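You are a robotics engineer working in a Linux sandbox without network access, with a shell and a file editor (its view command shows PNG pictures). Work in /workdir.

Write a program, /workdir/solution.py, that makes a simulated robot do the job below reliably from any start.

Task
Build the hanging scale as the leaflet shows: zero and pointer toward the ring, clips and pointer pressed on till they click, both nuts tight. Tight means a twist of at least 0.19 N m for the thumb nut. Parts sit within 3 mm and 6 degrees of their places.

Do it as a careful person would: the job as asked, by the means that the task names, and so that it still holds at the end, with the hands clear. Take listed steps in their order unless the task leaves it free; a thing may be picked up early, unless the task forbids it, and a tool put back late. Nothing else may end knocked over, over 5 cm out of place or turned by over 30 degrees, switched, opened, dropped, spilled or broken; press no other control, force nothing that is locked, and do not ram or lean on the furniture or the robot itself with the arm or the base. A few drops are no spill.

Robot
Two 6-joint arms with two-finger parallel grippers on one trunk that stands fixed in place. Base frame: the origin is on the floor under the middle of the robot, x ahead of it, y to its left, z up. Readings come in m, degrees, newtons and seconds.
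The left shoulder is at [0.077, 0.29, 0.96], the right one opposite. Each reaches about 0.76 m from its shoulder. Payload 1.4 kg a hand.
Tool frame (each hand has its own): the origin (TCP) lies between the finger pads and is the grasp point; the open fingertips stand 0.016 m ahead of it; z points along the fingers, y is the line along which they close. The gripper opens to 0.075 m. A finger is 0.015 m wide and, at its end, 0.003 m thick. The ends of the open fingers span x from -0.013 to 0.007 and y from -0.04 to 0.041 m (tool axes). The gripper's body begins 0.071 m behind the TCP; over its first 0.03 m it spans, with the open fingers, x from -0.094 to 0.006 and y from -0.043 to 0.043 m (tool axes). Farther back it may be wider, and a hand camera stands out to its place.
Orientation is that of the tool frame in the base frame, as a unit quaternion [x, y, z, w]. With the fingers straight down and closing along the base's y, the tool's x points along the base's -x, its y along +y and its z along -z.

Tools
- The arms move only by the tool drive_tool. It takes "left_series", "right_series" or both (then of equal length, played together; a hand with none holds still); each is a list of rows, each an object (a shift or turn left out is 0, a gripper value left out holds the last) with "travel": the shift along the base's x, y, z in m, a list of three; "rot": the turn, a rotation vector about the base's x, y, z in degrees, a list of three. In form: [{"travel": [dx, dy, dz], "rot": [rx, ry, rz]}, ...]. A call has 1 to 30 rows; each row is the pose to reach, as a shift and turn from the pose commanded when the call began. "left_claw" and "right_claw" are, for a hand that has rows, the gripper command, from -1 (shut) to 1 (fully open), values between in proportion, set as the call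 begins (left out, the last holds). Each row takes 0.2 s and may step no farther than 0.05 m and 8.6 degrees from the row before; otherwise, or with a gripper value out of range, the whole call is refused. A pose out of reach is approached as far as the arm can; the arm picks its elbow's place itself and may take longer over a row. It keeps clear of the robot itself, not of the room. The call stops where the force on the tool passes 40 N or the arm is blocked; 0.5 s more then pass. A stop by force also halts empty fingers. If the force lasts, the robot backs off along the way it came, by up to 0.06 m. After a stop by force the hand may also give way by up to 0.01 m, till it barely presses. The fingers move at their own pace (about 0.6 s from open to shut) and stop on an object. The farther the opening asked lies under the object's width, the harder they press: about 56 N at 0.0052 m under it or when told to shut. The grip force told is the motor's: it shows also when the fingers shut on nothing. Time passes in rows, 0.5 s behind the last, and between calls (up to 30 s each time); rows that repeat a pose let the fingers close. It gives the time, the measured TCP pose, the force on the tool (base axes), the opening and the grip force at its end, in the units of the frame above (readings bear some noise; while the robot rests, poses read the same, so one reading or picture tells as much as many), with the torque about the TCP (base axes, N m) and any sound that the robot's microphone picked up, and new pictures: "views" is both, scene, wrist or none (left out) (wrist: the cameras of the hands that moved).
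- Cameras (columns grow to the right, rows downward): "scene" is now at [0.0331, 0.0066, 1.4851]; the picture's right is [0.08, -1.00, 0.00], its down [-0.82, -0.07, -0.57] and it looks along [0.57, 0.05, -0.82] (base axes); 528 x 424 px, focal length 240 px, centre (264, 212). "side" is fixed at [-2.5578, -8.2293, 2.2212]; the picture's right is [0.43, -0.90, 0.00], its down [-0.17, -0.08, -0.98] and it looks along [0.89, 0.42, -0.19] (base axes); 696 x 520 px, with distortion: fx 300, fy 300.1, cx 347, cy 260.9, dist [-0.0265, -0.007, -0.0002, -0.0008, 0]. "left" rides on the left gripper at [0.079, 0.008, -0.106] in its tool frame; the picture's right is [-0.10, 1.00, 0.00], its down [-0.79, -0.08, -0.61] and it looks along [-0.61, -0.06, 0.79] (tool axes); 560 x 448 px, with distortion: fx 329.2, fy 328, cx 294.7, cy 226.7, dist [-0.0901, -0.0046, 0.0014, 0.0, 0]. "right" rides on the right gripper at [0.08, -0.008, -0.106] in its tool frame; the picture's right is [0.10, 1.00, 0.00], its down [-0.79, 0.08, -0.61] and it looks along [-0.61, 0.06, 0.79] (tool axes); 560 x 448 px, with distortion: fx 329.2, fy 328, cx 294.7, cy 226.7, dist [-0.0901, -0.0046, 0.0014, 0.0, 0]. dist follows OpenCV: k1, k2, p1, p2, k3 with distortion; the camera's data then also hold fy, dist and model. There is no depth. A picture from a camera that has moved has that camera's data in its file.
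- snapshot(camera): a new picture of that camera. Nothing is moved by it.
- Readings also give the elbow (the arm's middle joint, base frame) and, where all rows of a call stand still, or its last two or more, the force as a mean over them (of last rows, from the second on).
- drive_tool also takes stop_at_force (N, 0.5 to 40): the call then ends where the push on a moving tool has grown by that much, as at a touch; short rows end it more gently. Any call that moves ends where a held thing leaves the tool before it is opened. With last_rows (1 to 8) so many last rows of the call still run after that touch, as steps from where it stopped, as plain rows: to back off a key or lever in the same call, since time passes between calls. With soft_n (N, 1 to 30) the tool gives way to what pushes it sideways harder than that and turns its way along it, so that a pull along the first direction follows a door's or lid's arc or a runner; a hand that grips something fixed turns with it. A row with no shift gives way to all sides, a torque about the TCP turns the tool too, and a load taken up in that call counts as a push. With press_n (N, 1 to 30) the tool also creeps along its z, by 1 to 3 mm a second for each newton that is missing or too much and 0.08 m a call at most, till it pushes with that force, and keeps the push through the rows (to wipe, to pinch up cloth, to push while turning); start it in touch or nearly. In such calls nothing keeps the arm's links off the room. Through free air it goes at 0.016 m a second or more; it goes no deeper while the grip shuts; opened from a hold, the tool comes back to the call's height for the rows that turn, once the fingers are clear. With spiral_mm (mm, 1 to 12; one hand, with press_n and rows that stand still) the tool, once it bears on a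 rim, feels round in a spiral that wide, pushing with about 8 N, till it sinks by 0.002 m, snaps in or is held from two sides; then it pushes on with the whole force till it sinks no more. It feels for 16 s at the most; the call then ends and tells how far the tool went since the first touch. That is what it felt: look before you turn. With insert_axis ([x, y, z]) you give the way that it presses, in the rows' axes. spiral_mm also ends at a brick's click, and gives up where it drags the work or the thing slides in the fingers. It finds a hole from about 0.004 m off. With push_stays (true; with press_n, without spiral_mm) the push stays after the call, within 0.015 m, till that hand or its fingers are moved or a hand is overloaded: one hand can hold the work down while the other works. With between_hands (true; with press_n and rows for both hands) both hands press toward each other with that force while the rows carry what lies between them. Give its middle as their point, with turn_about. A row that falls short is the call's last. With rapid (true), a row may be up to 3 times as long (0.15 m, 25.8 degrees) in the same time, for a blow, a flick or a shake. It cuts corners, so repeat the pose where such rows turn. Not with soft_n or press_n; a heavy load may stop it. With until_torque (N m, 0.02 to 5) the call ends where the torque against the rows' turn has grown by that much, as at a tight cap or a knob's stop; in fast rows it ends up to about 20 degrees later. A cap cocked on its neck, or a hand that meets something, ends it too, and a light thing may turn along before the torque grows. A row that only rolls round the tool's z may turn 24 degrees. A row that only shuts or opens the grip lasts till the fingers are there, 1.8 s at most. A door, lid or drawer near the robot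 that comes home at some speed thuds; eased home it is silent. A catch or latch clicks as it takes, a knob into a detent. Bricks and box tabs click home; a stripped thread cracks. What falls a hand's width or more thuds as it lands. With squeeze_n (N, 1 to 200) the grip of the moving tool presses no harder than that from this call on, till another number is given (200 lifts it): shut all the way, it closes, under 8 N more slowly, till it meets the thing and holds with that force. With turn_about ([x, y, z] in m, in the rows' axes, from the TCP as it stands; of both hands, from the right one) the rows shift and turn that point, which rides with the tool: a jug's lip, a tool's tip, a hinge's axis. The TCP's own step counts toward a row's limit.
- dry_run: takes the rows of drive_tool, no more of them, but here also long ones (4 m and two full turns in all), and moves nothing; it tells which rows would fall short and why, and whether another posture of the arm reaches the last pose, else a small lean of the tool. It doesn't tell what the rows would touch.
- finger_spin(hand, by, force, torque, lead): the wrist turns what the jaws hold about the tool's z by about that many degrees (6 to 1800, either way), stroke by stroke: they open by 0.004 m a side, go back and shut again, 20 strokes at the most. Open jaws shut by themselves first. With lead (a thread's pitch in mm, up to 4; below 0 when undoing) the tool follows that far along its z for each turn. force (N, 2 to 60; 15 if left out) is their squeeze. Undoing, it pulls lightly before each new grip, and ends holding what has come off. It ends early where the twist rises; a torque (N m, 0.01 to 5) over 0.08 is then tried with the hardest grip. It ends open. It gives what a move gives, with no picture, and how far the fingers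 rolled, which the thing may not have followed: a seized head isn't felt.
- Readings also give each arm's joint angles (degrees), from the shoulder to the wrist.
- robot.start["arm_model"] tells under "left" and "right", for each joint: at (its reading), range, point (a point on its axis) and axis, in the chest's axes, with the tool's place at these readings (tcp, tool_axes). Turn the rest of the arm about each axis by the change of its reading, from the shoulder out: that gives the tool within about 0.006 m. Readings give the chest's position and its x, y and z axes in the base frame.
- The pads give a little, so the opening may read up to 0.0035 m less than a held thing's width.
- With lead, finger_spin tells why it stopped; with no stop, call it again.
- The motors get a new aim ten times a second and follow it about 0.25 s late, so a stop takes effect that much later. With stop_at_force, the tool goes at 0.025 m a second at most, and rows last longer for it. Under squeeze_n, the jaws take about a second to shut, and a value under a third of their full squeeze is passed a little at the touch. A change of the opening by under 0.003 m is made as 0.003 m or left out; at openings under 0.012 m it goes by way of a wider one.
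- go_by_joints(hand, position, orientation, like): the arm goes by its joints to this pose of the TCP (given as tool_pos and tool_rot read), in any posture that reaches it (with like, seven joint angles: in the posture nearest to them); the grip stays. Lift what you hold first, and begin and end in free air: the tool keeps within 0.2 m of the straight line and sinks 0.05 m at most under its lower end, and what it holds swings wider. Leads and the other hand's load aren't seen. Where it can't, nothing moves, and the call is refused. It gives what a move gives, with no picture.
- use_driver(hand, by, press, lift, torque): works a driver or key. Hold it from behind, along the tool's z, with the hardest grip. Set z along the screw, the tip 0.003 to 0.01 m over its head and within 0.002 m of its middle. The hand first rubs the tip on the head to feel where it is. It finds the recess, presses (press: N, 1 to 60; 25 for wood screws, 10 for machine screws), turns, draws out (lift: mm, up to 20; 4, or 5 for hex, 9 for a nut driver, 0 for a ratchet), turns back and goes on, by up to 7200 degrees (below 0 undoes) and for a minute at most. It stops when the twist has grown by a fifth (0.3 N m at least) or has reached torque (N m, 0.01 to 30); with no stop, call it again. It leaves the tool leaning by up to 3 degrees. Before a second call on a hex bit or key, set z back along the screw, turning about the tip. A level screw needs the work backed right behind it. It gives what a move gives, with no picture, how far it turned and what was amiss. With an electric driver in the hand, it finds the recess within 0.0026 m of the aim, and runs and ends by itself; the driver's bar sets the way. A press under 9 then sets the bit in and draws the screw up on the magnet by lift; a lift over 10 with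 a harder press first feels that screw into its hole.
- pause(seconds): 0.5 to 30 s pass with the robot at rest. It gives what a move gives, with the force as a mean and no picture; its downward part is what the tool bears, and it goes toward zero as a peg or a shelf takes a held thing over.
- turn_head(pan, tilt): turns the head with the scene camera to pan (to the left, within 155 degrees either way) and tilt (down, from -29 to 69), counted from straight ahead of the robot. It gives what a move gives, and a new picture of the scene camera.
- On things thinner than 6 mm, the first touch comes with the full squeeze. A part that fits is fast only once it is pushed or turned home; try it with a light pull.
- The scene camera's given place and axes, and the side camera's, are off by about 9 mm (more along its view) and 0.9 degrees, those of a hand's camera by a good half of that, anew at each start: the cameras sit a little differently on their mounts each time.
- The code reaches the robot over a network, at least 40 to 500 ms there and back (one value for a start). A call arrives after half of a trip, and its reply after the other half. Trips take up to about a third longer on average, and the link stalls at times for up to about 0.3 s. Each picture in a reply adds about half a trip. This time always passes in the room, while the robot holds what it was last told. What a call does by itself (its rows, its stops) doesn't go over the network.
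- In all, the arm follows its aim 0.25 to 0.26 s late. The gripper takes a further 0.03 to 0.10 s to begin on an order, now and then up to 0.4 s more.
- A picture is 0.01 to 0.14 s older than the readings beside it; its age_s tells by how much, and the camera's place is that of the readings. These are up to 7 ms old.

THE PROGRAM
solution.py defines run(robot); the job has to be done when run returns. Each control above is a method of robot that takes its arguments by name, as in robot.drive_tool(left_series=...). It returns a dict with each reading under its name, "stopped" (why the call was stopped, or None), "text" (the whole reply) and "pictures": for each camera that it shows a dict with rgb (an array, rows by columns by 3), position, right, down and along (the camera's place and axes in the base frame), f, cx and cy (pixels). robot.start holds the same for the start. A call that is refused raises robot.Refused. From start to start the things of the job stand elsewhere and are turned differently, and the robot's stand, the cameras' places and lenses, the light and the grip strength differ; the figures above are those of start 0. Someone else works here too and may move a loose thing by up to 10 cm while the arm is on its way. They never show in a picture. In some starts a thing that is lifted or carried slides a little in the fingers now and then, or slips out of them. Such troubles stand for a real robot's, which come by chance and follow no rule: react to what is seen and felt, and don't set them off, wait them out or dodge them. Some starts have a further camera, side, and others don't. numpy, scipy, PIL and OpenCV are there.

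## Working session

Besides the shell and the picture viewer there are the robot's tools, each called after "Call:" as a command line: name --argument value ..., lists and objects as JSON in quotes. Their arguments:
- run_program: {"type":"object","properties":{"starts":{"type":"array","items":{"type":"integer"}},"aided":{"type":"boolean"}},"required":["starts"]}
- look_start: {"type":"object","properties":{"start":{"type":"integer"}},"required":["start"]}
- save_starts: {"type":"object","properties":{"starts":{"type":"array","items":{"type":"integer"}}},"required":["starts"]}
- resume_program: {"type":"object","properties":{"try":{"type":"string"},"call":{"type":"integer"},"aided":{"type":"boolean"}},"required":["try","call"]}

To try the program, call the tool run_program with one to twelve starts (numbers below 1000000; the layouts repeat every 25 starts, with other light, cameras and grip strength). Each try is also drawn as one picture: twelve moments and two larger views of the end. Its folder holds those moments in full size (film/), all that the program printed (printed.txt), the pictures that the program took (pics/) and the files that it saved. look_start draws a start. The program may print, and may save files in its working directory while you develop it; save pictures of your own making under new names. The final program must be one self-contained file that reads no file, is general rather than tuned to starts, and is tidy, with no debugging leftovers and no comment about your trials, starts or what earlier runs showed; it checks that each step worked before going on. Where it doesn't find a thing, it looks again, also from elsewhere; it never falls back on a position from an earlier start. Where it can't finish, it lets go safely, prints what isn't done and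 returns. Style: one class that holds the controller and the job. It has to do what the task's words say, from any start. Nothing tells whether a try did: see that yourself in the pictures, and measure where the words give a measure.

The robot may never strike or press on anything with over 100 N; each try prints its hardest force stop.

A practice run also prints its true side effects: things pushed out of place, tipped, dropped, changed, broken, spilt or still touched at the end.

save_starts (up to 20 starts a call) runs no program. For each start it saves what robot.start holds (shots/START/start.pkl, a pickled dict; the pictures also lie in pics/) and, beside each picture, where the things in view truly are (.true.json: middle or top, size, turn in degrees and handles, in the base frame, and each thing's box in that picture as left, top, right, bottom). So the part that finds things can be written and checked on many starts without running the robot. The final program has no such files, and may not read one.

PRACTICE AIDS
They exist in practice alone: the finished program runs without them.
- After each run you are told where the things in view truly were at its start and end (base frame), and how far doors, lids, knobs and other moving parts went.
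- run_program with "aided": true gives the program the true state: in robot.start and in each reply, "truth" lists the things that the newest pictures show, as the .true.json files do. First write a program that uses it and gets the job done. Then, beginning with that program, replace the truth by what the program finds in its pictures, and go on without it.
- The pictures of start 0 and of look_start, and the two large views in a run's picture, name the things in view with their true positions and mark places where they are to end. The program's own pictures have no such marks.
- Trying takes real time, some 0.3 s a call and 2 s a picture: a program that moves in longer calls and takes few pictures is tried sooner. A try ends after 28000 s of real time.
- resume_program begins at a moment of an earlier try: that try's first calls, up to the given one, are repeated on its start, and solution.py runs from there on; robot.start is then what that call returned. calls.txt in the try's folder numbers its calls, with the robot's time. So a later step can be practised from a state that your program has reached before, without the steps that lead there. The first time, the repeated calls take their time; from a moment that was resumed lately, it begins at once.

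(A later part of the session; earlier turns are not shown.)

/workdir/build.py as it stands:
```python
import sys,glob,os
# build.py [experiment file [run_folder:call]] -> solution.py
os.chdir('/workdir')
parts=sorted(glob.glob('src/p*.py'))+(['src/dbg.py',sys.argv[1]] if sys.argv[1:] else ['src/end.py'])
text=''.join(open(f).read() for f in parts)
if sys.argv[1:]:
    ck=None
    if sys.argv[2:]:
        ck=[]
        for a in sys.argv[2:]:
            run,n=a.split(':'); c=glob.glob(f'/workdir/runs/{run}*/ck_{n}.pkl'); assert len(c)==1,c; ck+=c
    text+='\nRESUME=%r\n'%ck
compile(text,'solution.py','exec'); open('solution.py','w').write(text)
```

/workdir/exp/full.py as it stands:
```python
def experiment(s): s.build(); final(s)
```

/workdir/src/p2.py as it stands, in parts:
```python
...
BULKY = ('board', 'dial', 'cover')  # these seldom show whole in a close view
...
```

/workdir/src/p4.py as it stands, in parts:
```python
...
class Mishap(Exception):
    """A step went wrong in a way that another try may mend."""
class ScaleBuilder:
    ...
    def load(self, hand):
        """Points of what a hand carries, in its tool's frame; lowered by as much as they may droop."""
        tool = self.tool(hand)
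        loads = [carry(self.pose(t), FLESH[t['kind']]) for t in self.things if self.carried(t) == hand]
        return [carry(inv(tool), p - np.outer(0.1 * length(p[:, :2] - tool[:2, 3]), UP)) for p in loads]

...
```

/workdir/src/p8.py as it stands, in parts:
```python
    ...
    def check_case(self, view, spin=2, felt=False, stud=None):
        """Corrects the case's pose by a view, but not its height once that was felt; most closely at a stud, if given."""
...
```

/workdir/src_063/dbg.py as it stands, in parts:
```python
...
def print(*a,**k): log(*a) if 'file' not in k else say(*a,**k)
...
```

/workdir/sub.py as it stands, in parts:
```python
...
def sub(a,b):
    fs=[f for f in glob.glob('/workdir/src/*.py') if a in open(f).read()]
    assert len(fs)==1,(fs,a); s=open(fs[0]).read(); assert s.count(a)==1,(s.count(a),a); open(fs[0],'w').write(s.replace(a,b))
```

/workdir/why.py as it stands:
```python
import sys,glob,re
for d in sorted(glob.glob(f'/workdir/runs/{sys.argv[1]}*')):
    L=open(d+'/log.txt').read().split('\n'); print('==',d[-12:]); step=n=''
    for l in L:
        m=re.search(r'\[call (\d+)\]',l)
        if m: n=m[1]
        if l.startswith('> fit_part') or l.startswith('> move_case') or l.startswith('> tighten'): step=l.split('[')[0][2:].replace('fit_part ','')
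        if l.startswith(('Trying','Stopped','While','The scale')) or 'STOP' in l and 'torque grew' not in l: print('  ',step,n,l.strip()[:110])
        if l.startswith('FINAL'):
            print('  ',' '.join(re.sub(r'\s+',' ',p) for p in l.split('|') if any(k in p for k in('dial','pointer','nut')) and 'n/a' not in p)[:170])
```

```bash
cd /workdir && cat > e.py <<'EOF'
from sub import sub
sub('''        hiding = kind in BULKY and not aside
        if not self.check_case(view, 0.02 if hiding else 2, thing['felt'] or hiding and kind == 'dial', seat if kind == 'nut' else None):
            if not (hiding and kind == 'dial'):
                raise Mishap('the case has moved')
''','''        spin, blind = 0.02 if kind in BULKY and not aside else 2, kind == 'dial' and not aside
        if not self.check_case(view, spin, thing['felt'] or blind, seat if kind == 'nut' else None) and not blind:
            raise Mishap('the case has moved')
''')
EOF
python e.py; cat src/p5.py; cat src/end.py; sed -n 1,25p src/p1.py
```

```text
    # ------------------------------------------------------------ searching the bench

    def on_bench(self, point, margin):
        inward = cv2.pointPolygonTest(self.edge, (float(point[0]), float(point[1])), True)
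        return inward > margin and not self.tall[cells(point[:2])]

    def chart(self, view):
        """Notes what a view shows of the bench: its top, its edge, the leaflet on it, and what has been in sight."""
        p = carry(inv(self.camera(view)), np.c_[CHART.reshape(-1, 2), np.full(CHART[..., 0].size, self.bench)])
        shown = inside(view, p) & (length(p) < (0.65 if view['hand'] else 2))
        if self.scenery(view):
            shown[shown] = ~np.isin(cast(self.scenery(view), unit(p[shown]))[2], [MATERIALS.index('hand'), MATERIALS.index('blue')])
        shown, uv = cv2.erode(shown.reshape(CHART.shape[:2]).astype(np.uint8), disc(1)), project(view, p).reshape(CHART.shape)
        for material, count in self.counts.items():
            count += shown * sample(coloured(view, material).astype(np.float32), uv)
        self.unseen &= ~((shown > 0) & (length(p) < 0.5).reshape(shown.shape))
        green, brown, pale = self.counts.values()
        top = cv2.morphologyEx(np.uint8(green > 0.5 + 2 * (brown + pale)), cv2.MORPH_OPEN, disc(2))
        if top.any():
            self.edge = cv2.convexHull(np.float32(CHART[top > 0]))
            self.top = cv2.fillConvexPoly(0 * top, cv2.convexHull(cv2.findNonZero(top)), 1) > 0
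        tall, white = 0 * top, cv2.morphologyEx(np.uint8(self.top & (pale > 0.5 + green)), cv2.MORPH_CLOSE, disc(2))
        for patch in cv2.findContours(cv2.morphologyEx(white, cv2.MORPH_OPEN, disc(4)), cv2.RETR_EXTERNAL, cv2.CHAIN_APPROX_SIMPLE)[0]:
            if cv2.contourArea(cv2.convexHull(patch)) * (4 * CELL) ** 2 > 0.03:
                cv2.fillConvexPoly(tall, cv2.convexHull(patch), 1)
        self.tall = cv2.resize(tall, MAP_SIZE[::-1], interpolation=cv2.INTER_NEAREST) > 0

    def signs(self, view, material, without):
        """+1 where a view shows a material, -1 where it doesn't, 0 where the fingers or known things of that colour are."""
        mask = coloured(view, material)
        signs, scene = np.where(mask, 1, -1).astype(np.float32), self.scenery(view, without)
        if scene:
            pixels = sparse_pixels(view)
            _, _, met, body = cast(scene, rays_at(view, pixels))
            like = [MATERIALS.index(m) for m in ([*GREYS, 'glass'] if material in GREYS else [material]) + ['hand']]
            known = (np.isin(met, like) & (body >= 0)).reshape(pixels.shape[:2]).astype(np.uint8)
            signs[cv2.resize(cv2.dilate(known, disc(1)), mask.shape[::-1], interpolation=cv2.INTER_NEAREST) > 0] = 0
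        return signs

    def inland(self, view):
        """For each pixel, how far from the bench's edge it looks; 0 beyond that, where the floor may pass for a dull part."""
        C, pixels = self.camera(view), sparse_pixels(view)
        rays = rays_at(view, pixels) @ C[:3, :3].T
        points = C[:3, 3] + rays * (self.bench - C[2, 3]) / np.minimum(rays[:, 2:], -0.01)
        return cv2.resize(self.inward()[square(points)].reshape(pixels.shape[:2]), view['rgb'].shape[1::-1])

    def spot(self, view, kind, ground, without=()):
        """Likely parts of a kind in a view, best first: a score and possible poses. ground: the heights they may lie on."""
        material = MATERIALS[SHAPES[kind][0]['material']]
        signs, depth = self.signs(view, material, without), self.inland(view) if material in DULL else 1
        signs *= depth > 0
        blobs = cv2.morphologyEx(np.uint8((signs > 0) & (depth > 0.012)), cv2.MORPH_OPEN, disc(1))
        _, _, boxes, centres = cv2.connectedComponentsWithStats(blobs)
        C, poses, found = self.camera(view), rests(kind, 15 if kind in ROUND else 90 if kind == 'dial' else 7.5), []
        to_camera, feet = inv(C), FLESH[kind] if kind == 'bridge' else (POINTS[kind] + MIDDLE[kind]) / 2

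        def laid(i, pixel, floor):
            ray = C[:3, :3] @ rays_at(view, pixel)[0]
            point = C[:3, 3] + ray * (floor + middle(kind, poses[i])[2] - C[2, 3]) / min(ray[2], -0.05)
            return frame((*point[:2], floor)) @ poses[i]

        def support(i, pixel, floor):
            for _ in range(2):
                floor = np.percentile(ground[cells(carry(laid(i, pixel, floor), feet)[:, :2])], 95 if kind == 'bridge' else 70)
            return floor

        for (x, y, w, h, area), centre in zip(boxes[1:], centres[1:]):
            if area < 30:
                continue
            hollow = kind == 'cover'  # a ring's match overshoots while its distance is wrong, so it gets shorter steps
            centre = np.array([x + w / 2, y + h / 2]) if hollow else centre
            floor = support(0, centre, self.bench)
            place = middle(kind, laid(0, centre, floor))
            if view['hand'] and length(place - C[:3, 3]) > 0.6 or not self.on_bench(place, -0.012) or self.reaches(place[:2]).min() > 0.88:
                continue
            if not 0.4 < area / max((stencil(view, kind, to_camera @ laid(0, centre, floor))[0] > 0).sum(), 1) < 4:
                continue
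            tried, size = [(0, centre, i) for i in range(len(poses))], max(w, h)
            for part, keep in [(5, 24), (8, 12), (8, 12), (12, 8), (20, 4)] if hollow else [(3, 12 if size > 100 else 6), (8, 4), (20, 4)]:
                matches = [match(view, signs, kind, to_camera @ laid(i, pixel, floor), size // part + 4) for _, pixel, i in tried]
                tried = [(score, at + 0.45 * hollow * (pixel - at), i) for (score, at), (_, pixel, i) in zip(matches, tried)]
                tried.sort(key=lambda t: -t[0])
                tried = [t for n, t in enumerate(tried) if n < keep or kind in ROUND and t[2] < 2]
            if tried[0][0] > 0.4:
                near = [t for t in tried if t[0] > tried[0][0] - 0.2] if kind in ROUND else tried[:1]
                found.append((tried[0][0], [laid(i, pixel, support(i, pixel, floor)) for _, pixel, i in near]))
        return sorted(found, key=lambda f: -f[0])

    def ground(self, without=()):
        """The heights of what loose parts may lie on."""
        return self.terrain(self.loose() + [self.case] * (self.site is None) + list(without), 0)

    def confirm(self, view, thing, poses, ground):
        """The best fit of a part that lies about in one of these poses, flat on the bench or on something else."""
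        kind, fits = thing['kind'], []
        for T in poses:
            heights = ground[cells(carry(T, MIDDLE[kind] + 1.3 * (POINTS[kind] - MIDDLE[kind]))[:, :2])]
            even = np.ptp(heights) < MM or kind == 'board'
            fits.append(self.see(view, thing, (4, 2, 1.5, 5) if even else (5, 5, 12, 8), 6, T))
            if not even and kind not in ROUND and fits[-1]['share'] < 0.8:
                fits.append(self.see(view, thing, (6, 3, 4, 8), 12, propped(kind, T, ground)))
        found = max(fits, key=lambda found: found['count'] * (2 - 1 / max(found['share'], 0.1)) + 5 * (found['T'][2, 2] > 0.9))
        return found if found['headed'] or kind not in HEADINGS else dict(found, share=0)

    def detect(self, kind, view, expected):
        """Adds the missing parts of a kind that a view shows clearly. Gives the places that are worth a closer look."""
        ground, hints = self.ground(), []
        for score, poses in self.spot(view, kind, ground):
            place = middle(kind, poses[0])
            near = length(place - self.camera(view)[:3, 3]) < close_range(kind) + (0.06 if kind in ROUND else 0.1)
            if score > 0.5 and near and len(self.all(kind)) < KIT[kind] and not self.known(kind, place, 0.014):
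                found = self.confirm(view, dict(kind=kind), poses, ground)
                if found['share'] > 0.5 and score + found['share'] > (1.2 if length(place - expected) < 0.04 else 1.4):
                    self.add(kind, found['T'])
            hints.append((score, place))
        return hints

    def known(self, kind, point, radius):
        return any(length(point - middle(kind, self.pose(t))) < radius for t in self.all(kind))

    def glance(self, point, distance):
        """A view of a point on the bench by the nearer hand, from a new side; None if it is out of sight."""
        hand = min(HANDS, key=lambda hand: length(point - self.root[hand]))
        before = [view for view in self.views if length(view.get('target', 9) - point) < 0.05]
        view = self.look_at(hand, point, distance, before, 5)
        self.unseen &= length(CHART - point[:2]) > 0.04
        if view:
            self.views.append(dict(view, target=point))
            self.chart(self.views[-1])
            return self.views[-1]

    def blind_spot(self):
        """The middle of the largest patch of the bench in reach that hasn't been in sight, and how large it is (0 to 1)."""
        reach = np.min([length(CHART - self.root[hand][:2]) for hand in HANDS], 0) < 0.77
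        blind = self.unseen & self.top & reach & ~self.tall[cells(CHART)]
        amount = cv2.GaussianBlur(np.float32(blind), (0, 0), 11) * cv2.erode(np.uint8(blind), disc(1))
        return np.r_[CHART.reshape(-1, 2)[amount.argmax()], self.bench], amount.max()

    def find(self, kind, expected=np.zeros(3)):
        """Looks about till all parts of a kind are known: first where something like them showed, then where nothing has."""
        views, hints, tried, rounds = list(self.views), [], [], 0
        while len(self.all(kind)) < KIT[kind]:
            hints = [(score, p) for score, p in hints if not self.known(kind, p, 0.03)
                     and sum(length(p - q) < 0.03 for q in tried) < 1 + (score > 0.7) + rounds]
            (score, hint), (point, amount) = max(hints, key=lambda h: h[0], default=(0, None)), self.blind_spot()
            if score > 0.8 or not views and hints and (score > 0.55 or amount < 0.1):
                views.append(self.glance(hint, close_range(kind)))
                tried.append(hint)
            elif not views and amount > 0.01:
                views.append(self.glance(point, 0.27))
            elif not views and rounds < 2:
                rounds, self.unseen[:] = rounds + 1, True
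                if self.site is not None:
                    self.seek_case()
            elif not views:
                raise RuntimeError(f'no {kind} found')
            view = views.pop() if views else None
            hints += self.detect(kind, view, expected) if view else []

    def find_case(self):
        """Finds the case in its cradle roughly, with the head's camera or else with a hand's."""
        ground = np.full(MAP_SIZE, self.bench + CRADLE)
        for pan, tilt, y in ((0, 50, None), (0, 42, None), (0, 0, 0.1), (0, 0, -0.1), (25, 48, None), (-25, 48, None), (0, 0, 0.3)):
            if y is None:
                self.call('turn_head', pan=pan, tilt=tilt)
                view = self.look(None)
                self.chart(view)
            else:
                view = self.glance(np.array([0.58, y, self.bench]), 0.38)
            found = self.spot(view, 'case', ground) if view else []
            if found and found[0][0] > 0.6:
                self.add('case', found[0][1][0])
                self.add('cradle', None)['seat'] = frame(-CRADLE * UP)
                return
        raise RuntimeError('no case found')

    def measure_arm(self, hand, count):
        """Looks at the case from several postures of an arm and calibrates by them."""
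        views = []
        for distance in (0.3, 0.22, 0.34, 0.25) * 3:
            view = self.look_at(hand, carry(self.case['T'], (0, 0, 0.03)), distance, views, 4)
            if view is None:
                continue
            views.append(view)
            found = self.see(view, self.case, (8, 8, 2, 2), 25)
            for spin in (0, 7, -7, 0) if sum(s['hand'] == hand for s in self.sightings) < 2 else ():
                again = self.see(view, self.case, (25, 25, 6, 8), 60, found['T'] @ turn('z', spin))
                found = max(found, again, key=lambda found: found['share'])
            if found['share'] > 0.55 and found['count'] > 200:
                self.note_case(view, found)
                self.calibrate()
                count -= 1
            if count == 0:
                break
        return views

    def face_case(self, views):
        """Tells the ring's side of the case from the hook's by its two pins, which stand at unlike distances."""
        votes = np.zeros(2)
        for view in views:
            seen = self.see(view, self.case, (3, 3, 1, 1), 6)['seen']
            for k, T in enumerate(seen @ turn('z', [0, 180])):
                rest = [(SHAPES['case'][:4] + SHAPES['case'][6:], T)] + self.scenery(view, [self.case])
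                votes[k] += fit(view, SHAPES['case'][4:6], T, doubt(T, 0.3, 0.3, 0.1, 0.1), rest, (2,), spacing=1.0)['count']
        if votes[1] > votes[0]:
            self.marks[-1]['place'][2] += np.pi
            for sighting in self.sightings:
                sighting['seen'] = sighting['seen'] @ turn('z', 180)
            self.calibrate()
        return votes

    def place_board(self):
        """Lays the board flat on the bench, with its outer pin under the pinion if that stands there: its ends seldom both show."""
        board, foot = self.all('board')[0], self.all('pinion')[0]['T'][:3, 3]
        poses = frame((*board['T'][:2, 3], self.bench)) @ turn('z', heading(board['T']) + np.array([0, 180]))
        board['T'] = min(poses, key=lambda T: length(carry(T, PEG) - foot))
        miss = carry(inv(board['T']), foot) - PEG
        if abs(miss[0]) < 0.06 and abs(miss[1]) < 0.015:
            board['T'] = board['T'] @ frame(miss * (1, 0, 0))

    def note_bare(self):
        """Notes where nothing but the job's things is on the bench."""
        ours = cv2.dilate(np.uint8(self.terrain()[cells(CHART)] > self.bench + MM), disc(4))
        self.bare = cv2.morphologyEx(ours | (self.counts['bench'] > 0.5) | ~self.top, cv2.MORPH_CLOSE, disc(2)) > 0

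    def survey(self):
        """Measures the cameras and the arms, and finds every part."""
        for hand in HANDS:
            for lift in (0, 0.03, -0.03, 0.06):
                self.park(hand, lift)
                if self.find_fingers(self.look(hand)):
                    break
            else:
                raise RuntimeError(f'the {hand} fingers were not made out')
        self.find_case()
        self.mark_case(CRADLE)
        for hand in HANDS:
            self.views += self.measure_arm(hand, 7)
        if min(sum(s['hand'] == hand for s in self.sightings) for hand in HANDS) < 3:
            raise RuntimeError('the case was not made out')
        self.face_case(self.views)
        self.home = self.case['T']
        self.all('cradle')[0].update(T=raised(self.home, -CRADLE), seat=None)
        for view in self.views:
            self.chart(view)
        while self.blind_spot()[1] > 0.45:
            self.glance(self.blind_spot()[0], 0.36)
        for kind in KIT:
            self.find(kind)
            if kind == 'pinion':
                self.place_board()
        self.views = []
        self.note_bare()


def run(robot):
    ScaleBuilder(robot).build()
"""Builds the hanging scale: finds the parts with the hand cameras, then fits them in the leaflet's order."""
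from itertools import product

import cv2
import numpy as np
from scipy.linalg import block_diag
from scipy.optimize import least_squares, linprog
from scipy.spatial import ConvexHull
from scipy.spatial.transform import Rotation as Rot

MM, DEG = 1e-3, np.pi / 180
HANDS = ('left', 'right')


# ---------------------------------------------------------------- poses

def frame(pos=(0, 0, 0), rot=np.eye(3)):
    pos, rot = np.asarray(pos, float), np.asarray(rot, float)
    T = np.zeros(np.broadcast_shapes(pos.shape[:-1], rot.shape[:-2]) + (4, 4))
    T[..., :3, :3], T[..., :3, 3], T[..., 3, 3] = rot, pos, 1
    return T


def turn(axis, degrees):
    """Poses that are turned about one axis."""
```

```bash
cd /workdir && rm -rf src_064 && cp -r src src_064 && python build.py exp/full.py
```

```text
(no output)
```

Call:
run_program --starts '[152,153,154,156,157,158,159,160,161,167,169,172]' --aided true

```text
start 152: the program ran to its end; ended at 1562 s after 837 calls; force stops 0; side effects: none; picture: runs/064_start152/film.png
truly, at the start (base frame, m): ring hanger middle [0.387, -0.351, 0.748], turned -4.0 degrees; hook bar middle [0.671, -0.201, 0.748], turned -80.0 degrees; coil spring middle [0.406, -0.081, 0.746], turned 37.0 degrees; coil spring middle [0.474, -0.272, 0.746], turned -163.0 degrees; brass pinion middle [0.47, 0.195, 0.778], turned -90.0 degrees; bearing bridge middle [0.47, 0.342, 0.76], turned -90.0 degrees; scale dial middle [0.639, -0.415, 0.745], turned -124.0 degrees; glazed cover middle [0.71, 0.354, 0.755], turned 166.0 degrees; scale pointer middle [0.41, -0.498, 0.746], turned 92.0 degrees; push clip middle [0.407, 0.472, 0.746], turned -163.0 degrees; thumb nut middle [0.428, 0.377, 0.761], turned -40.0 degrees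; push clip middle [0.446, 0.464, 0.746], turned 74.0 degrees; thumb nut middle [0.403, 0.056, 0.753], turned 164.0 degrees; scale case middle [0.575, 0.0, 0.791], turned -90.0 degrees
truly, at the end (base frame, m): ring hanger middle [0.371, 0.071, 0.752], turned 17.0 degrees; hook bar middle [0.415, -0.077, 0.752], turned 17.0 degrees; scale dial middle [0.398, -0.019, 0.787], turned 17.0 degrees; glazed cover middle [0.402, -0.02, 0.801], turned 26.0 degrees; scale pointer middle [0.391, 0.003, 0.803], turned 16.0 degrees; thumb nut middle [0.429, 0.378, 0.761], turned 50.0 degrees; thumb nut middle [0.548, 0.367, 0.751], turned 63.0 degrees
273 views, clock 1562 calls 837 cpu 119 MB 223

start 153: the program ran to its end; ended at 1912 s after 1165 calls; force stops 0; side effects: none; picture: runs/064_start153/film.png
truly, at the start (base frame, m): ring hanger middle [0.482, -0.264, 0.748], turned 27.0 degrees; hook bar middle [0.753, -0.203, 0.748], turned -83.0 degrees; coil spring middle [0.465, 0.113, 0.746], turned -82.0 degrees; coil spring middle [0.453, -0.414, 0.746], turned 11.0 degrees; brass pinion middle [0.52, 0.195, 0.778], turned -90.0 degrees; bearing bridge middle [0.5, 0.339, 0.757], turned -75.0 degrees; scale dial middle [0.72, -0.37, 0.745], turned -96.0 degrees; glazed cover middle [0.705, 0.351, 0.755], turned 98.0 degrees; scale pointer middle [0.577, -0.473, 0.746], turned -40.0 degrees; push clip middle [0.429, 0.247, 0.746], turned 103.0 degrees; thumb nut middle [0.419, 0.356, 0.753], turned -55.0 degrees; push clip middle [0.446, 0.188, 0.754], turned 46.0 degrees; thumb nut middle [0.485, 0.507, 0.753], turned -104.0 degrees
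truly, at the end (base frame, m): ring hanger middle [0.566, -0.229, 0.752], turned -72.0 degrees; hook bar middle [0.419, -0.275, 0.752], turned -72.0 degrees; brass pinion middle [0.477, -0.257, 0.774], turned -82.0 degrees; scale dial middle [0.477, -0.256, 0.787], turned -73.0 degrees; glazed cover middle [0.478, -0.257, 0.801], turned 108.0 degrees; scale pointer middle [0.498, -0.25, 0.803], turned -72.0 degrees; thumb nut middle [0.445, -0.155, 0.812], turned -132.0 degrees; thumb nut middle [0.509, -0.357, 0.812], turned -136.0 degrees; scale case middle [0.477, -0.256, 0.773], turned -72.0 degrees
321 views, clock 1912 calls 1165 cpu 151 MB 217

start 154: the program ran to its end; ended at 2407 s after 1326 calls; force stops 0; side effects: none; picture: runs/064_start154/film.png
truly, at the start (base frame, m): ring hanger middle [0.418, -0.322, 0.748], turned -2.0 degrees; hook bar middle [0.711, -0.263, 0.748], turned -9.0 degrees; coil spring middle [0.404, -0.1, 0.746], turned -51.0 degrees; coil spring middle [0.429, -0.173, 0.746], turned -83.0 degrees; brass pinion middle [0.47, 0.195, 0.778], turned -90.0 degrees; bearing bridge middle [0.451, 0.287, 0.759], turned -91.0 degrees; scale dial middle [0.656, -0.489, 0.745], turned -146.0 degrees; glazed cover middle [0.739, 0.329, 0.755], turned 81.0 degrees; scale pointer middle [0.434, -0.474, 0.746], turned -3.0 degrees; push clip middle [0.456, 0.018, 0.746], turned -31.0 degrees; thumb nut middle [0.408, 0.066, 0.753], turned -104.0 degrees; thumb nut middle [0.411, 0.006, 0.753], turned -111.0 degrees; scale case middle [0.575, 0.0, 0.791], turned -90.0 degrees
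truly, at the end (base frame, m): ring hanger middle [0.492, -0.217, 0.752], turned -39.0 degrees; hook bar middle [0.397, -0.337, 0.752], turned -39.0 degrees; brass pinion middle [0.434, -0.289, 0.774], turned -141.0 degrees; bearing bridge middle [0.434, -0.289, 0.765], turned 142.0 degrees; scale dial middle [0.435, -0.289, 0.787], turned -38.0 degrees; glazed cover middle [0.435, -0.29, 0.801], turned -38.0 degrees; scale pointer middle [0.447, -0.272, 0.803], turned -37.0 degrees; thumb nut middle [0.35, -0.224, 0.812], turned -50.0 degrees; thumb nut middle [0.517, -0.355, 0.812], turned -71.0 degrees; scale case middle [0.434, -0.289, 0.773], turned -38.0 degrees
372 views, clock 2406 calls 1326 cpu 175 MB 221

start 156: the program ran to its end; ended at 1470 s after 816 calls; force stops 0; side effects: scale case tipped; scale case on the floor; scale dial on the floor; scale cover on the floor; scale pointer on the floor; picture: runs/064_start156/film.png
truly, at the start (base frame, m): ring hanger middle [0.559, -0.208, 0.748], turned 122.0 degrees; hook bar middle [0.748, -0.182, 0.748], turned 43.0 degrees; coil spring middle [0.456, -0.06, 0.746], turned -53.0 degrees; coil spring middle [0.458, 0.088, 0.746], turned 84.0 degrees; brass pinion middle [0.52, 0.245, 0.778], turned -90.0 degrees; bearing bridge middle [0.52, 0.392, 0.76], turned -90.0 degrees; scale dial middle [0.739, -0.416, 0.745], turned -18.0 degrees; glazed cover middle [0.777, 0.4, 0.755], turned -160.0 degrees; scale pointer middle [0.487, -0.379, 0.746], turned -144.0 degrees; push clip middle [0.472, 0.321, 0.754], turned -58.0 degrees; thumb nut middle [0.46, 0.217, 0.754], turned -86.0 degrees; push clip middle [0.438, 0.153, 0.746], turned -180.0 degrees; thumb nut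 middle [0.48, 0.012, 0.753], turned -172.0 degrees
truly, at the end (base frame, m): ring hanger middle [0.243, -0.115, 0.101], turned -27.0 degrees; glazed cover middle [0.262, -0.03, 0.049], turned -29.0 degrees; thumb nut middle [0.46, 0.217, 0.754], turned -86.0 degrees
248 views, clock 1470 calls 816 cpu 121 MB 218

start 157: the program ran to its end; ended at 2203 s after 1289 calls; force stops 0; side effects: none; picture: runs/064_start157/film.png
truly, at the start (base frame, m): ring hanger middle [0.508, -0.322, 0.748], turned -4.0 degrees; hook bar middle [0.677, -0.221, 0.748], turned -97.0 degrees; coil spring middle [0.462, -0.171, 0.746], turned 39.0 degrees; coil spring middle [0.451, -0.03, 0.746], turned 155.0 degrees; brass pinion middle [0.52, 0.195, 0.778], turned -90.0 degrees; bearing bridge middle [0.52, 0.342, 0.76], turned -90.0 degrees; scale dial middle [0.726, -0.42, 0.745], turned -158.0 degrees; glazed cover middle [0.753, 0.272, 0.755], turned -106.0 degrees; scale pointer middle [0.593, -0.447, 0.746], turned 178.0 degrees; push clip middle [0.503, 0.107, 0.746], turned 79.0 degrees; thumb nut middle [0.416, 0.373, 0.753], turned 52.0 degrees; push clip middle [0.571, 0.222, 0.746], turned 143.0 degrees; thumb nut middle [0.507, 0.453, 0.753], turned -1.0 degrees; scale case middle [0.625, 0.0, 0.791], turned -90.0 degrees
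truly, at the end (base frame, m): ring hanger middle [0.373, 0.079, 0.752], turned 30.0 degrees; hook bar middle [0.449, -0.054, 0.752], turned 31.0 degrees; scale dial middle [0.419, -0.001, 0.787], turned 32.0 degrees; glazed cover middle [0.42, -0.002, 0.801], turned -151.0 degrees; scale pointer middle [0.408, 0.017, 0.803], turned 29.0 degrees; thumb nut middle [0.512, 0.05, 0.812], turned -164.0 degrees; thumb nut middle [0.327, -0.054, 0.812], turned 19.0 degrees
329 views, clock 2203 calls 1289 cpu 155 MB 217

start 158: the program ran to its end; ended at 2179 s after 1125 calls; force stops 0; side effects: none; picture: runs/064_start158/film.png
truly, at the start (base frame, m): ring hanger middle [0.47, -0.483, 0.748], turned -102.0 degrees; hook bar middle [0.637, -0.154, 0.748], turned -95.0 degrees; coil spring middle [0.464, -0.037, 0.746], turned 0.0 degrees; coil spring middle [0.47, -0.165, 0.746], turned -128.0 degrees; brass pinion middle [0.47, 0.245, 0.778], turned -90.0 degrees; bearing bridge middle [0.47, 0.392, 0.76], turned -90.0 degrees; scale dial middle [0.703, -0.355, 0.745], turned 143.0 degrees; glazed cover middle [0.745, 0.417, 0.755], turned -63.0 degrees; scale pointer middle [0.44, -0.353, 0.746], turned 125.0 degrees; push clip middle [0.47, 0.524, 0.746], turned -151.0 degrees; thumb nut middle [0.423, 0.216, 0.761], turned -106.0 degrees; push clip middle [0.422, 0.273, 0.754], turned -132.0 degrees; thumb nut middle [0.418, 0.412, 0.761], turned 151.0 degrees; scale case middle [0.575, 0.05, 0.791], turned -90.0 degrees
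truly, at the end (base frame, m): ring hanger middle [0.471, -0.16, 0.752], turned -128.0 degrees; hook bar middle [0.348, -0.068, 0.752], turned -127.0 degrees; brass pinion middle [0.397, -0.104, 0.774], turned -173.0 degrees; scale dial middle [0.397, -0.104, 0.787], turned -127.0 degrees; glazed cover middle [0.397, -0.103, 0.801], turned -127.0 degrees; scale pointer middle [0.415, -0.117, 0.803], turned -127.0 degrees; thumb nut middle [0.333, -0.188, 0.812], turned -174.0 degrees; thumb nut middle [0.461, -0.019, 0.812], turned 8.0 degrees; scale case middle [0.397, -0.104, 0.773], turned -127.0 degrees
313 views, clock 2179 calls 1125 cpu 142 MB 219

start 159: the program ran to its end; ended at 1038 s after 500 calls; force stops 0; side effects: none; picture: runs/064_start159/film.png
truly, at the start (base frame, m): ring hanger middle [0.528, -0.372, 0.748], turned -17.0 degrees; hook bar middle [0.676, -0.2, 0.748], turned -92.0 degrees; coil spring middle [0.716, -0.007, 0.746], turned -160.0 degrees; coil spring middle [0.418, -0.062, 0.746], turned 85.0 degrees; brass pinion middle [0.47, 0.195, 0.778], turned -90.0 degrees; bearing bridge middle [0.436, 0.342, 0.751], turned -93.0 degrees; scale dial middle [0.707, -0.436, 0.745], turned -95.0 degrees; glazed cover middle [0.637, 0.371, 0.755], turned 72.0 degrees; scale pointer middle [0.541, -0.503, 0.746], turned 17.0 degrees; push clip middle [0.374, 0.394, 0.746], turned -132.0 degrees; thumb nut middle [0.478, 0.473, 0.753], turned -178.0 degrees; push clip middle [0.432, 0.509, 0.746], turned 166.0 degrees; thumb nut middle [0.394, 0.115, 0.753], turned -10.0 degrees; scale case middle [0.575, 0.0, 0.791], turned -90.0 degrees
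truly, at the end (base frame, m): ring hanger middle [0.344, 0.07, 0.752], turned 29.0 degrees; hook bar middle [0.419, -0.064, 0.752], turned 29.0 degrees; coil spring middle [0.623, -0.242, 0.746], turned -152.0 degrees; coil spring middle [0.359, -0.025, 0.753], turned -150.0 degrees; brass pinion middle [0.47, 0.195, 0.778], turned -90.0 degrees; bearing bridge middle [0.436, 0.342, 0.751], turned -93.0 degrees; scale dial middle [0.707, -0.436, 0.745], turned -95.0 degrees; glazed cover middle [0.637, 0.371, 0.755], turned 72.0 degrees; scale pointer middle [0.541, -0.503, 0.746], turned 17.0 degrees; thumb nut middle [0.478, 0.473, 0.753], turned -178.0 degrees; thumb nut middle [0.394, 0.115, 0.753], turned -10.0 degrees
143 views, clock 1038 calls 500 cpu 76 MB 220

start 160: the program ran to its end; ended at 2062 s after 1010 calls; force stops 0; side effects: none; picture: runs/064_start160/film.png
truly, at the start (base frame, m): ring hanger middle [0.48, -0.23, 0.748], turned -168.0 degrees; hook bar middle [0.618, -0.1, 0.748], turned -88.0 degrees; coil spring middle [0.429, -0.101, 0.746], turned -71.0 degrees; coil spring middle [0.443, 0.012, 0.746], turned 22.0 degrees; brass pinion middle [0.47, 0.295, 0.778], turned -90.0 degrees; bearing bridge middle [0.461, 0.386, 0.759], turned -85.0 degrees; scale dial middle [0.766, -0.333, 0.745], turned -18.0 degrees; glazed cover middle [0.689, 0.475, 0.755], turned -49.0 degrees; scale pointer middle [0.428, -0.372, 0.746], turned 173.0 degrees; push clip middle [0.408, 0.148, 0.746], turned -44.0 degrees; thumb nut middle [0.424, 0.196, 0.753], turned 159.0 degrees; push clip middle [0.402, 0.241, 0.746], turned -144.0 degrees; thumb nut middle [0.352, 0.317, 0.753], turned 150.0 degrees; scale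 case middle [0.575, 0.1, 0.791], turned -90.0 degrees
truly, at the end (base frame, m): ring hanger middle [0.436, -0.022, 0.752], turned -152.0 degrees; hook bar middle [0.366, 0.115, 0.752], turned -153.0 degrees; scale dial middle [0.394, 0.061, 0.787], turned -153.0 degrees; glazed cover middle [0.393, 0.061, 0.801], turned -153.0 degrees; scale pointer middle [0.404, 0.041, 0.803], turned -153.0 degrees; thumb nut middle [0.488, 0.108, 0.812], turned 103.0 degrees; thumb nut middle [0.299, 0.012, 0.812], turned 10.0 degrees; scale case middle [0.394, 0.06, 0.773], turned -153.0 degrees
289 views, clock 2062 calls 1010 cpu 146 MB 229

start 161: the program ran to its end; ended at 2197 s after 1297 calls; force stops 0; side effects: none; picture: runs/064_start161/film.png
truly, at the start (base frame, m): ring hanger middle [0.402, -0.275, 0.748], turned 110.0 degrees; hook bar middle [0.567, -0.281, 0.748], turned -106.0 degrees; coil spring middle [0.401, -0.175, 0.746], turned -100.0 degrees; coil spring middle [0.435, -0.046, 0.746], turned -31.0 degrees; brass pinion middle [0.47, 0.145, 0.778], turned -90.0 degrees; bearing bridge middle [0.45, 0.243, 0.759], turned -95.0 degrees; scale dial middle [0.619, -0.462, 0.745], turned 19.0 degrees; glazed cover middle [0.693, 0.238, 0.755], turned -81.0 degrees; scale pointer middle [0.423, -0.523, 0.746], turned 45.0 degrees; push clip middle [0.555, 0.133, 0.746], turned 95.0 degrees; thumb nut middle [0.359, 0.002, 0.753], turned -63.0 degrees; push clip middle [0.446, 0.029, 0.746], turned -180.0 degrees; thumb nut middle [0.362, -0.111, 0.753], turned 123.0 degrees; scale case middle [0.575, -0.05, 0.791], turned -90.0 degrees
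truly, at the end (base frame, m): ring hanger middle [0.439, -0.065, 0.752], turned -152.0 degrees; hook bar middle [0.365, 0.069, 0.752], turned -152.0 degrees; coil spring middle [0.366, -0.002, 0.753], turned 29.0 degrees; coil spring middle [0.426, 0.031, 0.753], turned -151.0 degrees; brass pinion middle [0.394, 0.016, 0.774], turned -137.0 degrees; bearing bridge middle [0.394, 0.016, 0.765], turned -151.0 degrees; scale dial middle [0.395, 0.017, 0.787], turned -151.0 degrees; glazed cover middle [0.395, 0.016, 0.801], turned 29.0 degrees; scale pointer middle [0.405, -0.003, 0.803], turned -151.0 degrees; thumb nut middle [0.487, 0.067, 0.812], turned -101.0 degrees; push clip middle [0.445, 0.044, 0.774], turned 135.0 degrees; thumb nut middle [0.301, -0.036, 0.812], turned 61.0 degrees
354 views, clock 2197 calls 1297 cpu 148 MB 215

start 167: the program ran to its end; ended at 2084 s after 1145 calls; force stops 0; side effects: none; picture: runs/064_start167/film.png
truly, at the start (base frame, m): ring hanger middle [0.409, -0.204, 0.748], turned 131.0 degrees; hook bar middle [0.576, -0.144, 0.748], turned -77.0 degrees; coil spring middle [0.44, -0.021, 0.746], turned 108.0 degrees; coil spring middle [0.455, 0.105, 0.746], turned -138.0 degrees; brass pinion middle [0.47, 0.295, 0.778], turned -90.0 degrees; bearing bridge middle [0.468, 0.44, 0.76], turned -91.0 degrees; scale dial middle [0.64, -0.345, 0.745], turned 121.0 degrees; glazed cover middle [0.672, 0.464, 0.755], turned -176.0 degrees; scale pointer middle [0.502, -0.283, 0.746], turned -5.0 degrees; push clip middle [0.428, 0.393, 0.754], turned -13.0 degrees; thumb nut middle [0.66, 0.325, 0.753], turned 78.0 degrees; push clip middle [0.353, 0.383, 0.746], turned -123.0 degrees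; thumb nut middle [0.417, 0.35, 0.764], turned -90.0 degrees
truly, at the end (base frame, m): ring hanger middle [0.484, -0.08, 0.752], turned -114.0 degrees; hook bar middle [0.345, -0.017, 0.752], turned -115.0 degrees; scale dial middle [0.4, -0.041, 0.787], turned -114.0 degrees; glazed cover middle [0.4, -0.043, 0.801], turned 66.0 degrees; scale pointer middle [0.42, -0.051, 0.803], turned -114.0 degrees; thumb nut middle [0.356, -0.139, 0.812], turned -114.0 degrees; thumb nut middle [0.444, 0.054, 0.812], turned -144.0 degrees
327 views, clock 2084 calls 1145 cpu 138 MB 241

start 169: the program ran to its end; ended at 2338 s after 1239 calls; force stops 0; side effects: none; picture: runs/064_start169/film.png
truly, at the start (base frame, m): ring hanger middle [0.469, -0.278, 0.748], turned -33.0 degrees; hook bar middle [0.707, -0.191, 0.748], turned 1.0 degrees; coil spring middle [0.55, -0.144, 0.746], turned -71.0 degrees; coil spring middle [0.45, 0.136, 0.746], turned 175.0 degrees; brass pinion middle [0.52, 0.245, 0.778], turned -90.0 degrees; bearing bridge middle [0.52, 0.392, 0.76], turned -90.0 degrees; scale dial middle [0.658, -0.425, 0.745], turned 118.0 degrees; glazed cover middle [0.795, 0.398, 0.755], turned 55.0 degrees; scale pointer middle [0.469, -0.464, 0.746], turned 57.0 degrees; push clip middle [0.43, 0.324, 0.746], turned -14.0 degrees; thumb nut middle [0.501, 0.108, 0.753], turned -146.0 degrees; push clip middle [0.593, 0.468, 0.746], turned 152.0 degrees; thumb nut middle [0.468, 0.444, 0.761], turned -152.0 degrees; scale case middle [0.625, 0.05, 0.791], turned -90.0 degrees
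truly, at the end (base frame, m): ring hanger middle [0.548, -0.112, 0.752], turned -65.0 degrees; hook bar middle [0.411, -0.179, 0.752], turned -63.0 degrees; coil spring middle [0.452, -0.119, 0.753], turned -63.0 degrees; coil spring middle [0.482, -0.181, 0.753], turned 118.0 degrees; brass pinion middle [0.465, -0.152, 0.774], turned -32.0 degrees; bearing bridge middle [0.466, -0.152, 0.765], turned -63.0 degrees; scale dial middle [0.465, -0.151, 0.787], turned -64.0 degrees; glazed cover middle [0.465, -0.153, 0.801], turned -63.0 degrees; scale pointer middle [0.485, -0.142, 0.803], turned -62.0 degrees; push clip middle [0.491, -0.204, 0.774], turned 179.0 degrees; thumb nut middle [0.513, -0.247, 0.812], turned -79.0 degrees; push clip middle [0.439, -0.101, 0.774], turned 61.0 degrees; thumb nut middle [0.417, -0.058, 0.812], turned 177.0 degrees; scale case middle [0.465, -0.152, 0.773], turned -63.0 degrees
338 views, clock 2338 calls 1239 cpu 153 MB 221

start 172: the program ran to its end; ended at 2008 s after 1202 calls; force stops 0; side effects: none; picture: runs/064_start172/film.png
truly, at the start (base frame, m): ring hanger middle [0.417, -0.38, 0.748], turned 133.0 degrees; hook bar middle [0.726, 0.162, 0.748], turned 175.0 degrees; coil spring middle [0.407, 0.198, 0.746], turned 146.0 degrees; coil spring middle [0.414, -0.094, 0.746], turned -3.0 degrees; brass pinion middle [0.47, 0.345, 0.778], turned -90.0 degrees; bearing bridge middle [0.462, 0.492, 0.76], turned -94.0 degrees; scale dial middle [0.688, -0.324, 0.745], turned -99.0 degrees; glazed cover middle [0.649, 0.516, 0.755], turned 108.0 degrees; scale pointer middle [0.735, -0.094, 0.746], turned -67.0 degrees; push clip middle [0.556, 0.322, 0.746], turned -138.0 degrees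; thumb nut middle [0.432, 0.035, 0.753], turned 140.0 degrees; push clip middle [0.734, 0.294, 0.746], turned -125.0 degrees; thumb nut middle [0.402, 0.584, 0.754], turned 97.0 degrees
truly, at the end (base frame, m): ring hanger middle [0.454, -0.049, 0.752], turned -134.0 degrees; hook bar middle [0.343, 0.058, 0.752], turned -134.0 degrees; coil spring middle [0.363, -0.011, 0.753], turned 46.0 degrees; bearing bridge middle [0.387, 0.015, 0.765], turned 46.0 degrees; scale dial middle [0.387, 0.015, 0.787], turned -133.0 degrees; glazed cover middle [0.387, 0.017, 0.801], turned 46.0 degrees; scale pointer middle [0.403, 0.001, 0.803], turned -133.0 degrees; thumb nut middle [0.46, 0.092, 0.812], turned -176.0 degrees; push clip middle [0.347, -0.026, 0.774], turned -80.0 degrees; thumb nut middle [0.313, -0.061, 0.812], turned 19.0 degrees
335 views, clock 2008 calls 1202 cpu 177 MB 259
```

```bash
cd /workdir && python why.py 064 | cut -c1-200
```

```text
== 064_start152
   clip 1  480 STOP 519 drive_tool stopped in row 5 (left hand): it sank and bears again, or is held from two sides; the comm
   pointer 0  600 STOP 620 drive_tool stopped in row 5 (right hand): it sank and bears again, or is held from two sides; the com
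   cover 0  782 Stopped, as no cover found. Not fitted: cover, nut, nut
    dial [-0.3 -1. -0.5 1. 0. ]   pointer [-0.9 1.1 -1. 0. 0. ]   nut [245. 372.1 -56.8 0. 90. ]   nut [144.3 328.7 -66.8 0. 72. ]
== 064_start153
   pointer 0  622 Trying again: the pointer does not click.
   tighten 1  1032 The scale is built.
    dial [ 0. 0. -0.5 -1. 0. ]   pointer [ 0.8 0.8 -1. 0. 0. ]   nut [ 0.1 0.8 -5.8 -0. 0. ]   nut [-0.1 -0.8 -5.8 -0. 0. ]
== 064_start154
   cover 0  681 Trying again: the cover does not go on.
   tighten 1  1194 The scale is built.
    dial [ 0.8 0.6 -0.5 0. 0. ]   pointer [ 0.1 0.4 -1. 1. 0. ]   nut [-0.2 -0.5 -5.8 -0. 0. ]   nut [ 0. -0.9 -5.8 -0. 0. ]
== 064_start156
   hanger 0  277 STOP 278 drive_tool stopped in row 6 (right hand): the held thing left the tool; the commanded pose is now the
   hanger 0  277 Trying again: the arm met something on its way, or lost its load.
   tighten 0  795 Stopped, as the case is lost from sight. Not fitted: nut, nut
   
== 064_start157
   tighten 1  925 The scale is built.
    dial [ 0.5 0.9 -0.5 3. 0. ]   pointer [-0.4 1. -1. 0. 0. ]   nut [ 0.3 -0.9 -5.8 -0. 0. ]   nut [ 0.5 0.4 -5.8 0. 0. ]
== 064_start158
   tighten 1  1003 The scale is built.
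    dial [ 0. 0. -0.5 0. 0. ]   pointer [-0.5 1.2 -1. 0. 0. ]   nut [-0.4 -0. -5.8 0. 0. ]   nut [-0.4 -0.6 -5.8 -0. 0. ]
== 064_start159
   spring 1  494 Stopped, as the spring could not be picked up. Not fitted: spring, pinion, bridge, clip, clip, dial, pointer, 
    dial [ 72.1 -525.9 -42.5 -124. 0. ]   pointer [-110. -524.5 -58. -12. 0. ]   nut [171.5 107.8 -64.8 -0. 90. ]   nut [-40.5 107.8 -64.8 -0. 90. ]
== 064_start160
   tighten 1  890 The scale is built.
    dial [-0.5 -0.9 -0.5 0. 0. ]   pointer [-0.3 0.5 -1. 0. 0. ]   nut [ 0.5 -0.1 -5.8 -0. 0. ]   nut [ 0.4 -0.4 -5.8 0. 0. ]
== 064_start161
   tighten 1  1163 The scale is built.
    dial [-1.4 -0.4 -0.5 0. 0. ]   pointer [-0.4 1. -1. 0. 0. ]   nut [-0.1 0.5 -5.8 0. 0. ]   nut [ 0.5 0.4 -5.8 -0. 0. ]
== 064_start167
   bridge 0  329 STOP 338 drive_tool stopped in row 2 (left hand): the held thing left the tool; the commanded pose is now the 
   bridge 0  329 Trying again: the hand met something, or lost its load.
   dial 0  426 STOP 438 drive_tool stopped in row 1 (right hand): the held thing left the tool; the commanded pose is now the
   dial 0  426 Trying again: the hand met something, or lost its load.
   nut 0  573 STOP 583 drive_tool stopped in row 1 (left hand): the held thing left the tool; the commanded pose is now the 
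   nut 0  573 Trying again: the hand met something, or lost its load.
   nut 1  808 Trying again: the nut does not go on.
   tighten 1  1020 The scale is built.
    dial [-0.9 -0.4 -0.5 0. 0. ]   pointer [ 0.1 0.9 -1. 0. 0. ]   nut [ 0.4 1.1 -5.8 -0. 0. ]   nut [ 0.5 -0.7 -5.8 0. 0. ]
== 064_start169
   cover 0  711 STOP 720 drive_tool stopped in row 1 (left hand): the held thing left the tool; the commanded pose is now the 
   cover 0  711 Trying again: the hand met something, or lost its load.
   tighten 1  1115 The scale is built.
    dial [-0.9 0.5 -0.5 -1. 0. ]   pointer [ 0.5 1.4 -1. 1. 0. ]   nut [ 0.5 -0.1 -5.8 -0. 0. ]   nut [ 0.4 -0.4 -5.8 -0. 0. ]
== 064_start172
   cover 0  754 STOP 764 drive_tool stopped in row 2 (right hand): the held thing left the tool; the commanded pose is now the
   cover 0  754 Trying again: the hand met something, or lost its load.
   tighten 1  1073 The scale is built.
    dial [ 0.7 0.7 -0.5 1. 0. ]   pointer [ 0. 0.9 -1. 1. 0. ]   nut [ 0.6 -0.3 -5.8 -0. 0. ]   nut [ 0.8 0.3 -5.8 0. 0. ]
```

```bash
cd /workdir && awk '/tighten 0/{f=1} f' runs/064_start156/log.txt | sed 's/  */ /g' | cut -c1-210 | head -34; grep "<spot" runs/064_start156/log.txt; grep -B12 "tighten 0" runs/064_start156/log.txt | sed 's/  */ /g' | cut -c1-150; python - <<'EOF'
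import pickle
S=pickle.load(open('/workdir/runs/064_start156/shots.pkl','rb'))
for m in S:
    if 770<=m['n']<=812: print(m['n'],[(t['name'][:10],t['centre'],t['yaw'],t.get('tilt')) for t in m['truth'] or [] if t['name'] in('scale case','glazed cover')])
EOF
```

```text
> tighten 0 [call 716]
 see #718 l case 0.78 380 [-3.7 -0.1 -1.3 0.6 0.6 0.7]
 call 720 drive_tool {'press_n': 3} l [445.6 110.5 829.9] F [-1.4 1.4 5.8] w 3.9 0.1 
 see #722 l case 0.82 349 [ 1. 0.8 0. -0. -0. -0.3]
 see #722 l case 0.71 85 [ 0.2 0.2 0. -0. -0. 0. ]
 grip w 24.7
 call 727 drive_tool {'until_torque': 0.2} l [511.6 104.9 834.6] F [4. 1.5 3.2] w 24.7 58.3 
 see #729 l case 0.29 121 [-1.6 -5.7 0. 0. 0. -0.4]
 see #729 l case 0.7 302 [-3. -6.8 0. -0. 0. -1.9]
 see #729 l case 0.59 76 [ 0.1 0.1 0. 0. -0. -0. ]
 see #729 l case 0.6 77 [ 0.1 0.1 0. -0. -0. -0. ]
 grip w 24.7
 call 733 drive_tool {'until_torque': 0.2} l [511.3 98.3 833.8] F [-9.3 8.7 0. ] w 24.7 58.2 
 see #735 l case 0.68 299 [-1.7 -4.6 0. -0. 0. -0.7]
 see #735 l case 0.62 80 [ 0.8 -0.5 0. -0. -0. -0. ]
 grip w 24.7
 call 739 drive_tool {'until_torque': 0.2} l [511.4 91.1 833.7] F [-7.3 7.7 0. ] w 24.7 57.8 
 see #741 l case 0.33 133 [-3.4 -5.9 0. -0. 0. -0.6]
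 see #741 l case 0.73 309 [-4.6 -6.9 0. -0. 0. -0.7]
 see #741 l case 0.59 75 [ 0. 0. 0. -0. -0. -0.]
 see #741 l case 0.59 75 [ 0.1 0. 0. -0. -0. -0. ]
 grip w 24.7
 call 745 drive_tool {'until_torque': 0.2} l [508.8 83.6 835.3] F [-5.9 8. 2.1] w 24.7 57.7 
 see #747 l case 0.57 254 [-4. -6.1 0. 0. 0. -0.6]
 see #747 l case 0.59 77 [ 0.6 0.2 0. 0. -0. -0. ]
 see #747 l case 0.54 70 [ 1. -0.2 0. -0. -0. 0. ]
 grip w 24.4
 call 751 drive_tool {'until_torque': 0.2} l [503.6 77.1 834.5] F [-7. 8.8 0. ] w 24.4 58.1 
 see #753 l case 0.21 90 [-2.3 -6.1 0. -0. 0. 0.3]
 see #753 l case 0.71 298 [-5. -7.9 0. -0. -0. 0.2]
 see #753 l case 0.69 82 [ 0.1 0.4 0. -0. -0. 0. ]
 grip w 24.4
 call 757 drive_tool {'until_torque': 0.2} l [501.3 70.3 834.9] F [-4.9 9.4 2.5] w 24.4 58.1 
 see #759 l case 0.54 241 [-3.7 -5.6 0. 0. 0. 0.8]
<spot [426.2  36.3 738.8] h-135.0 t0.0
 call 712 drive_tool {'press_n': 4} l [504.1 114.3 834.3] F [2.6 0.1 5.6] w 23.9 57.9 
 see #713 l nut 0.82 58 [ 0.4 0.4 -2.8 0. 0. 0. ]
 see #713 l case 0.75 277 [-0.9 -1.7 -0. -0. -0. -0.1]
 see #713 l case 1.0 12 [-0. 0. 0. -0. -0. 0.]
 offset #713 [-0.4 0.6 0.4 0.2 -0.6 0.1] true [ 0.6 0.7 0.2 -0. 0. ]
< insert None
 grip w 42.1
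 see #716 l case 0.77 283 [-0.2 -0. 0.5 0.1 0.3 -0.2]
 see #716 l case 0.92 12 [-0. 0. 0. 0. -0. -0.]
 see #716 l nut 0.82 60 [ 0.9 0.1 0.4 0.1 0.3 -0.2]
RELEASE nut #716 est [0. 0. 0.] true [ 0.6 0.7 0.2 -0. 0. ]
< fit_part None
> tighten 0 [call 716]
771 [('glazed cov', [0.397, -0.013, 0.801], -144.0, 0), ('scale case', [0.397, -0.013, 0.773], -144.0, 0)]
777 [('glazed cov', [0.388, -0.023, 0.801], -143.0, 0), ('scale case', [0.388, -0.022, 0.773], -143.0, 0)]
783 [('glazed cov', [0.386, -0.027, 0.801], -144.0, 1), ('scale case', [0.385, -0.027, 0.773], -144.0, 1)]
789 [('glazed cov', [0.26, -0.03, 0.049], -29.0, 155)]
792 [('glazed cov', [0.26, -0.03, 0.049], -29.0, 155)]
795 [('glazed cov', [0.26, -0.03, 0.049], -29.0, 155)]
799 [('glazed cov', [0.261, -0.03, 0.049], -29.0, 156)]
802 [('glazed cov', [0.261, -0.03, 0.049], -29.0, 156)]
804 [('glazed cov', [0.261, -0.03, 0.049], -29.0, 156)]
806 [('glazed cov', [0.261, -0.03, 0.049], -29.0, 156)]
808 [('glazed cov', [0.261, -0.03, 0.049], -29.0, 156)]
810 [('glazed cov', [0.261, -0.03, 0.049], -29.0, 156)]
812 [('glazed cov', [0.261, -0.03, 0.049], -29.0, 156)]
```

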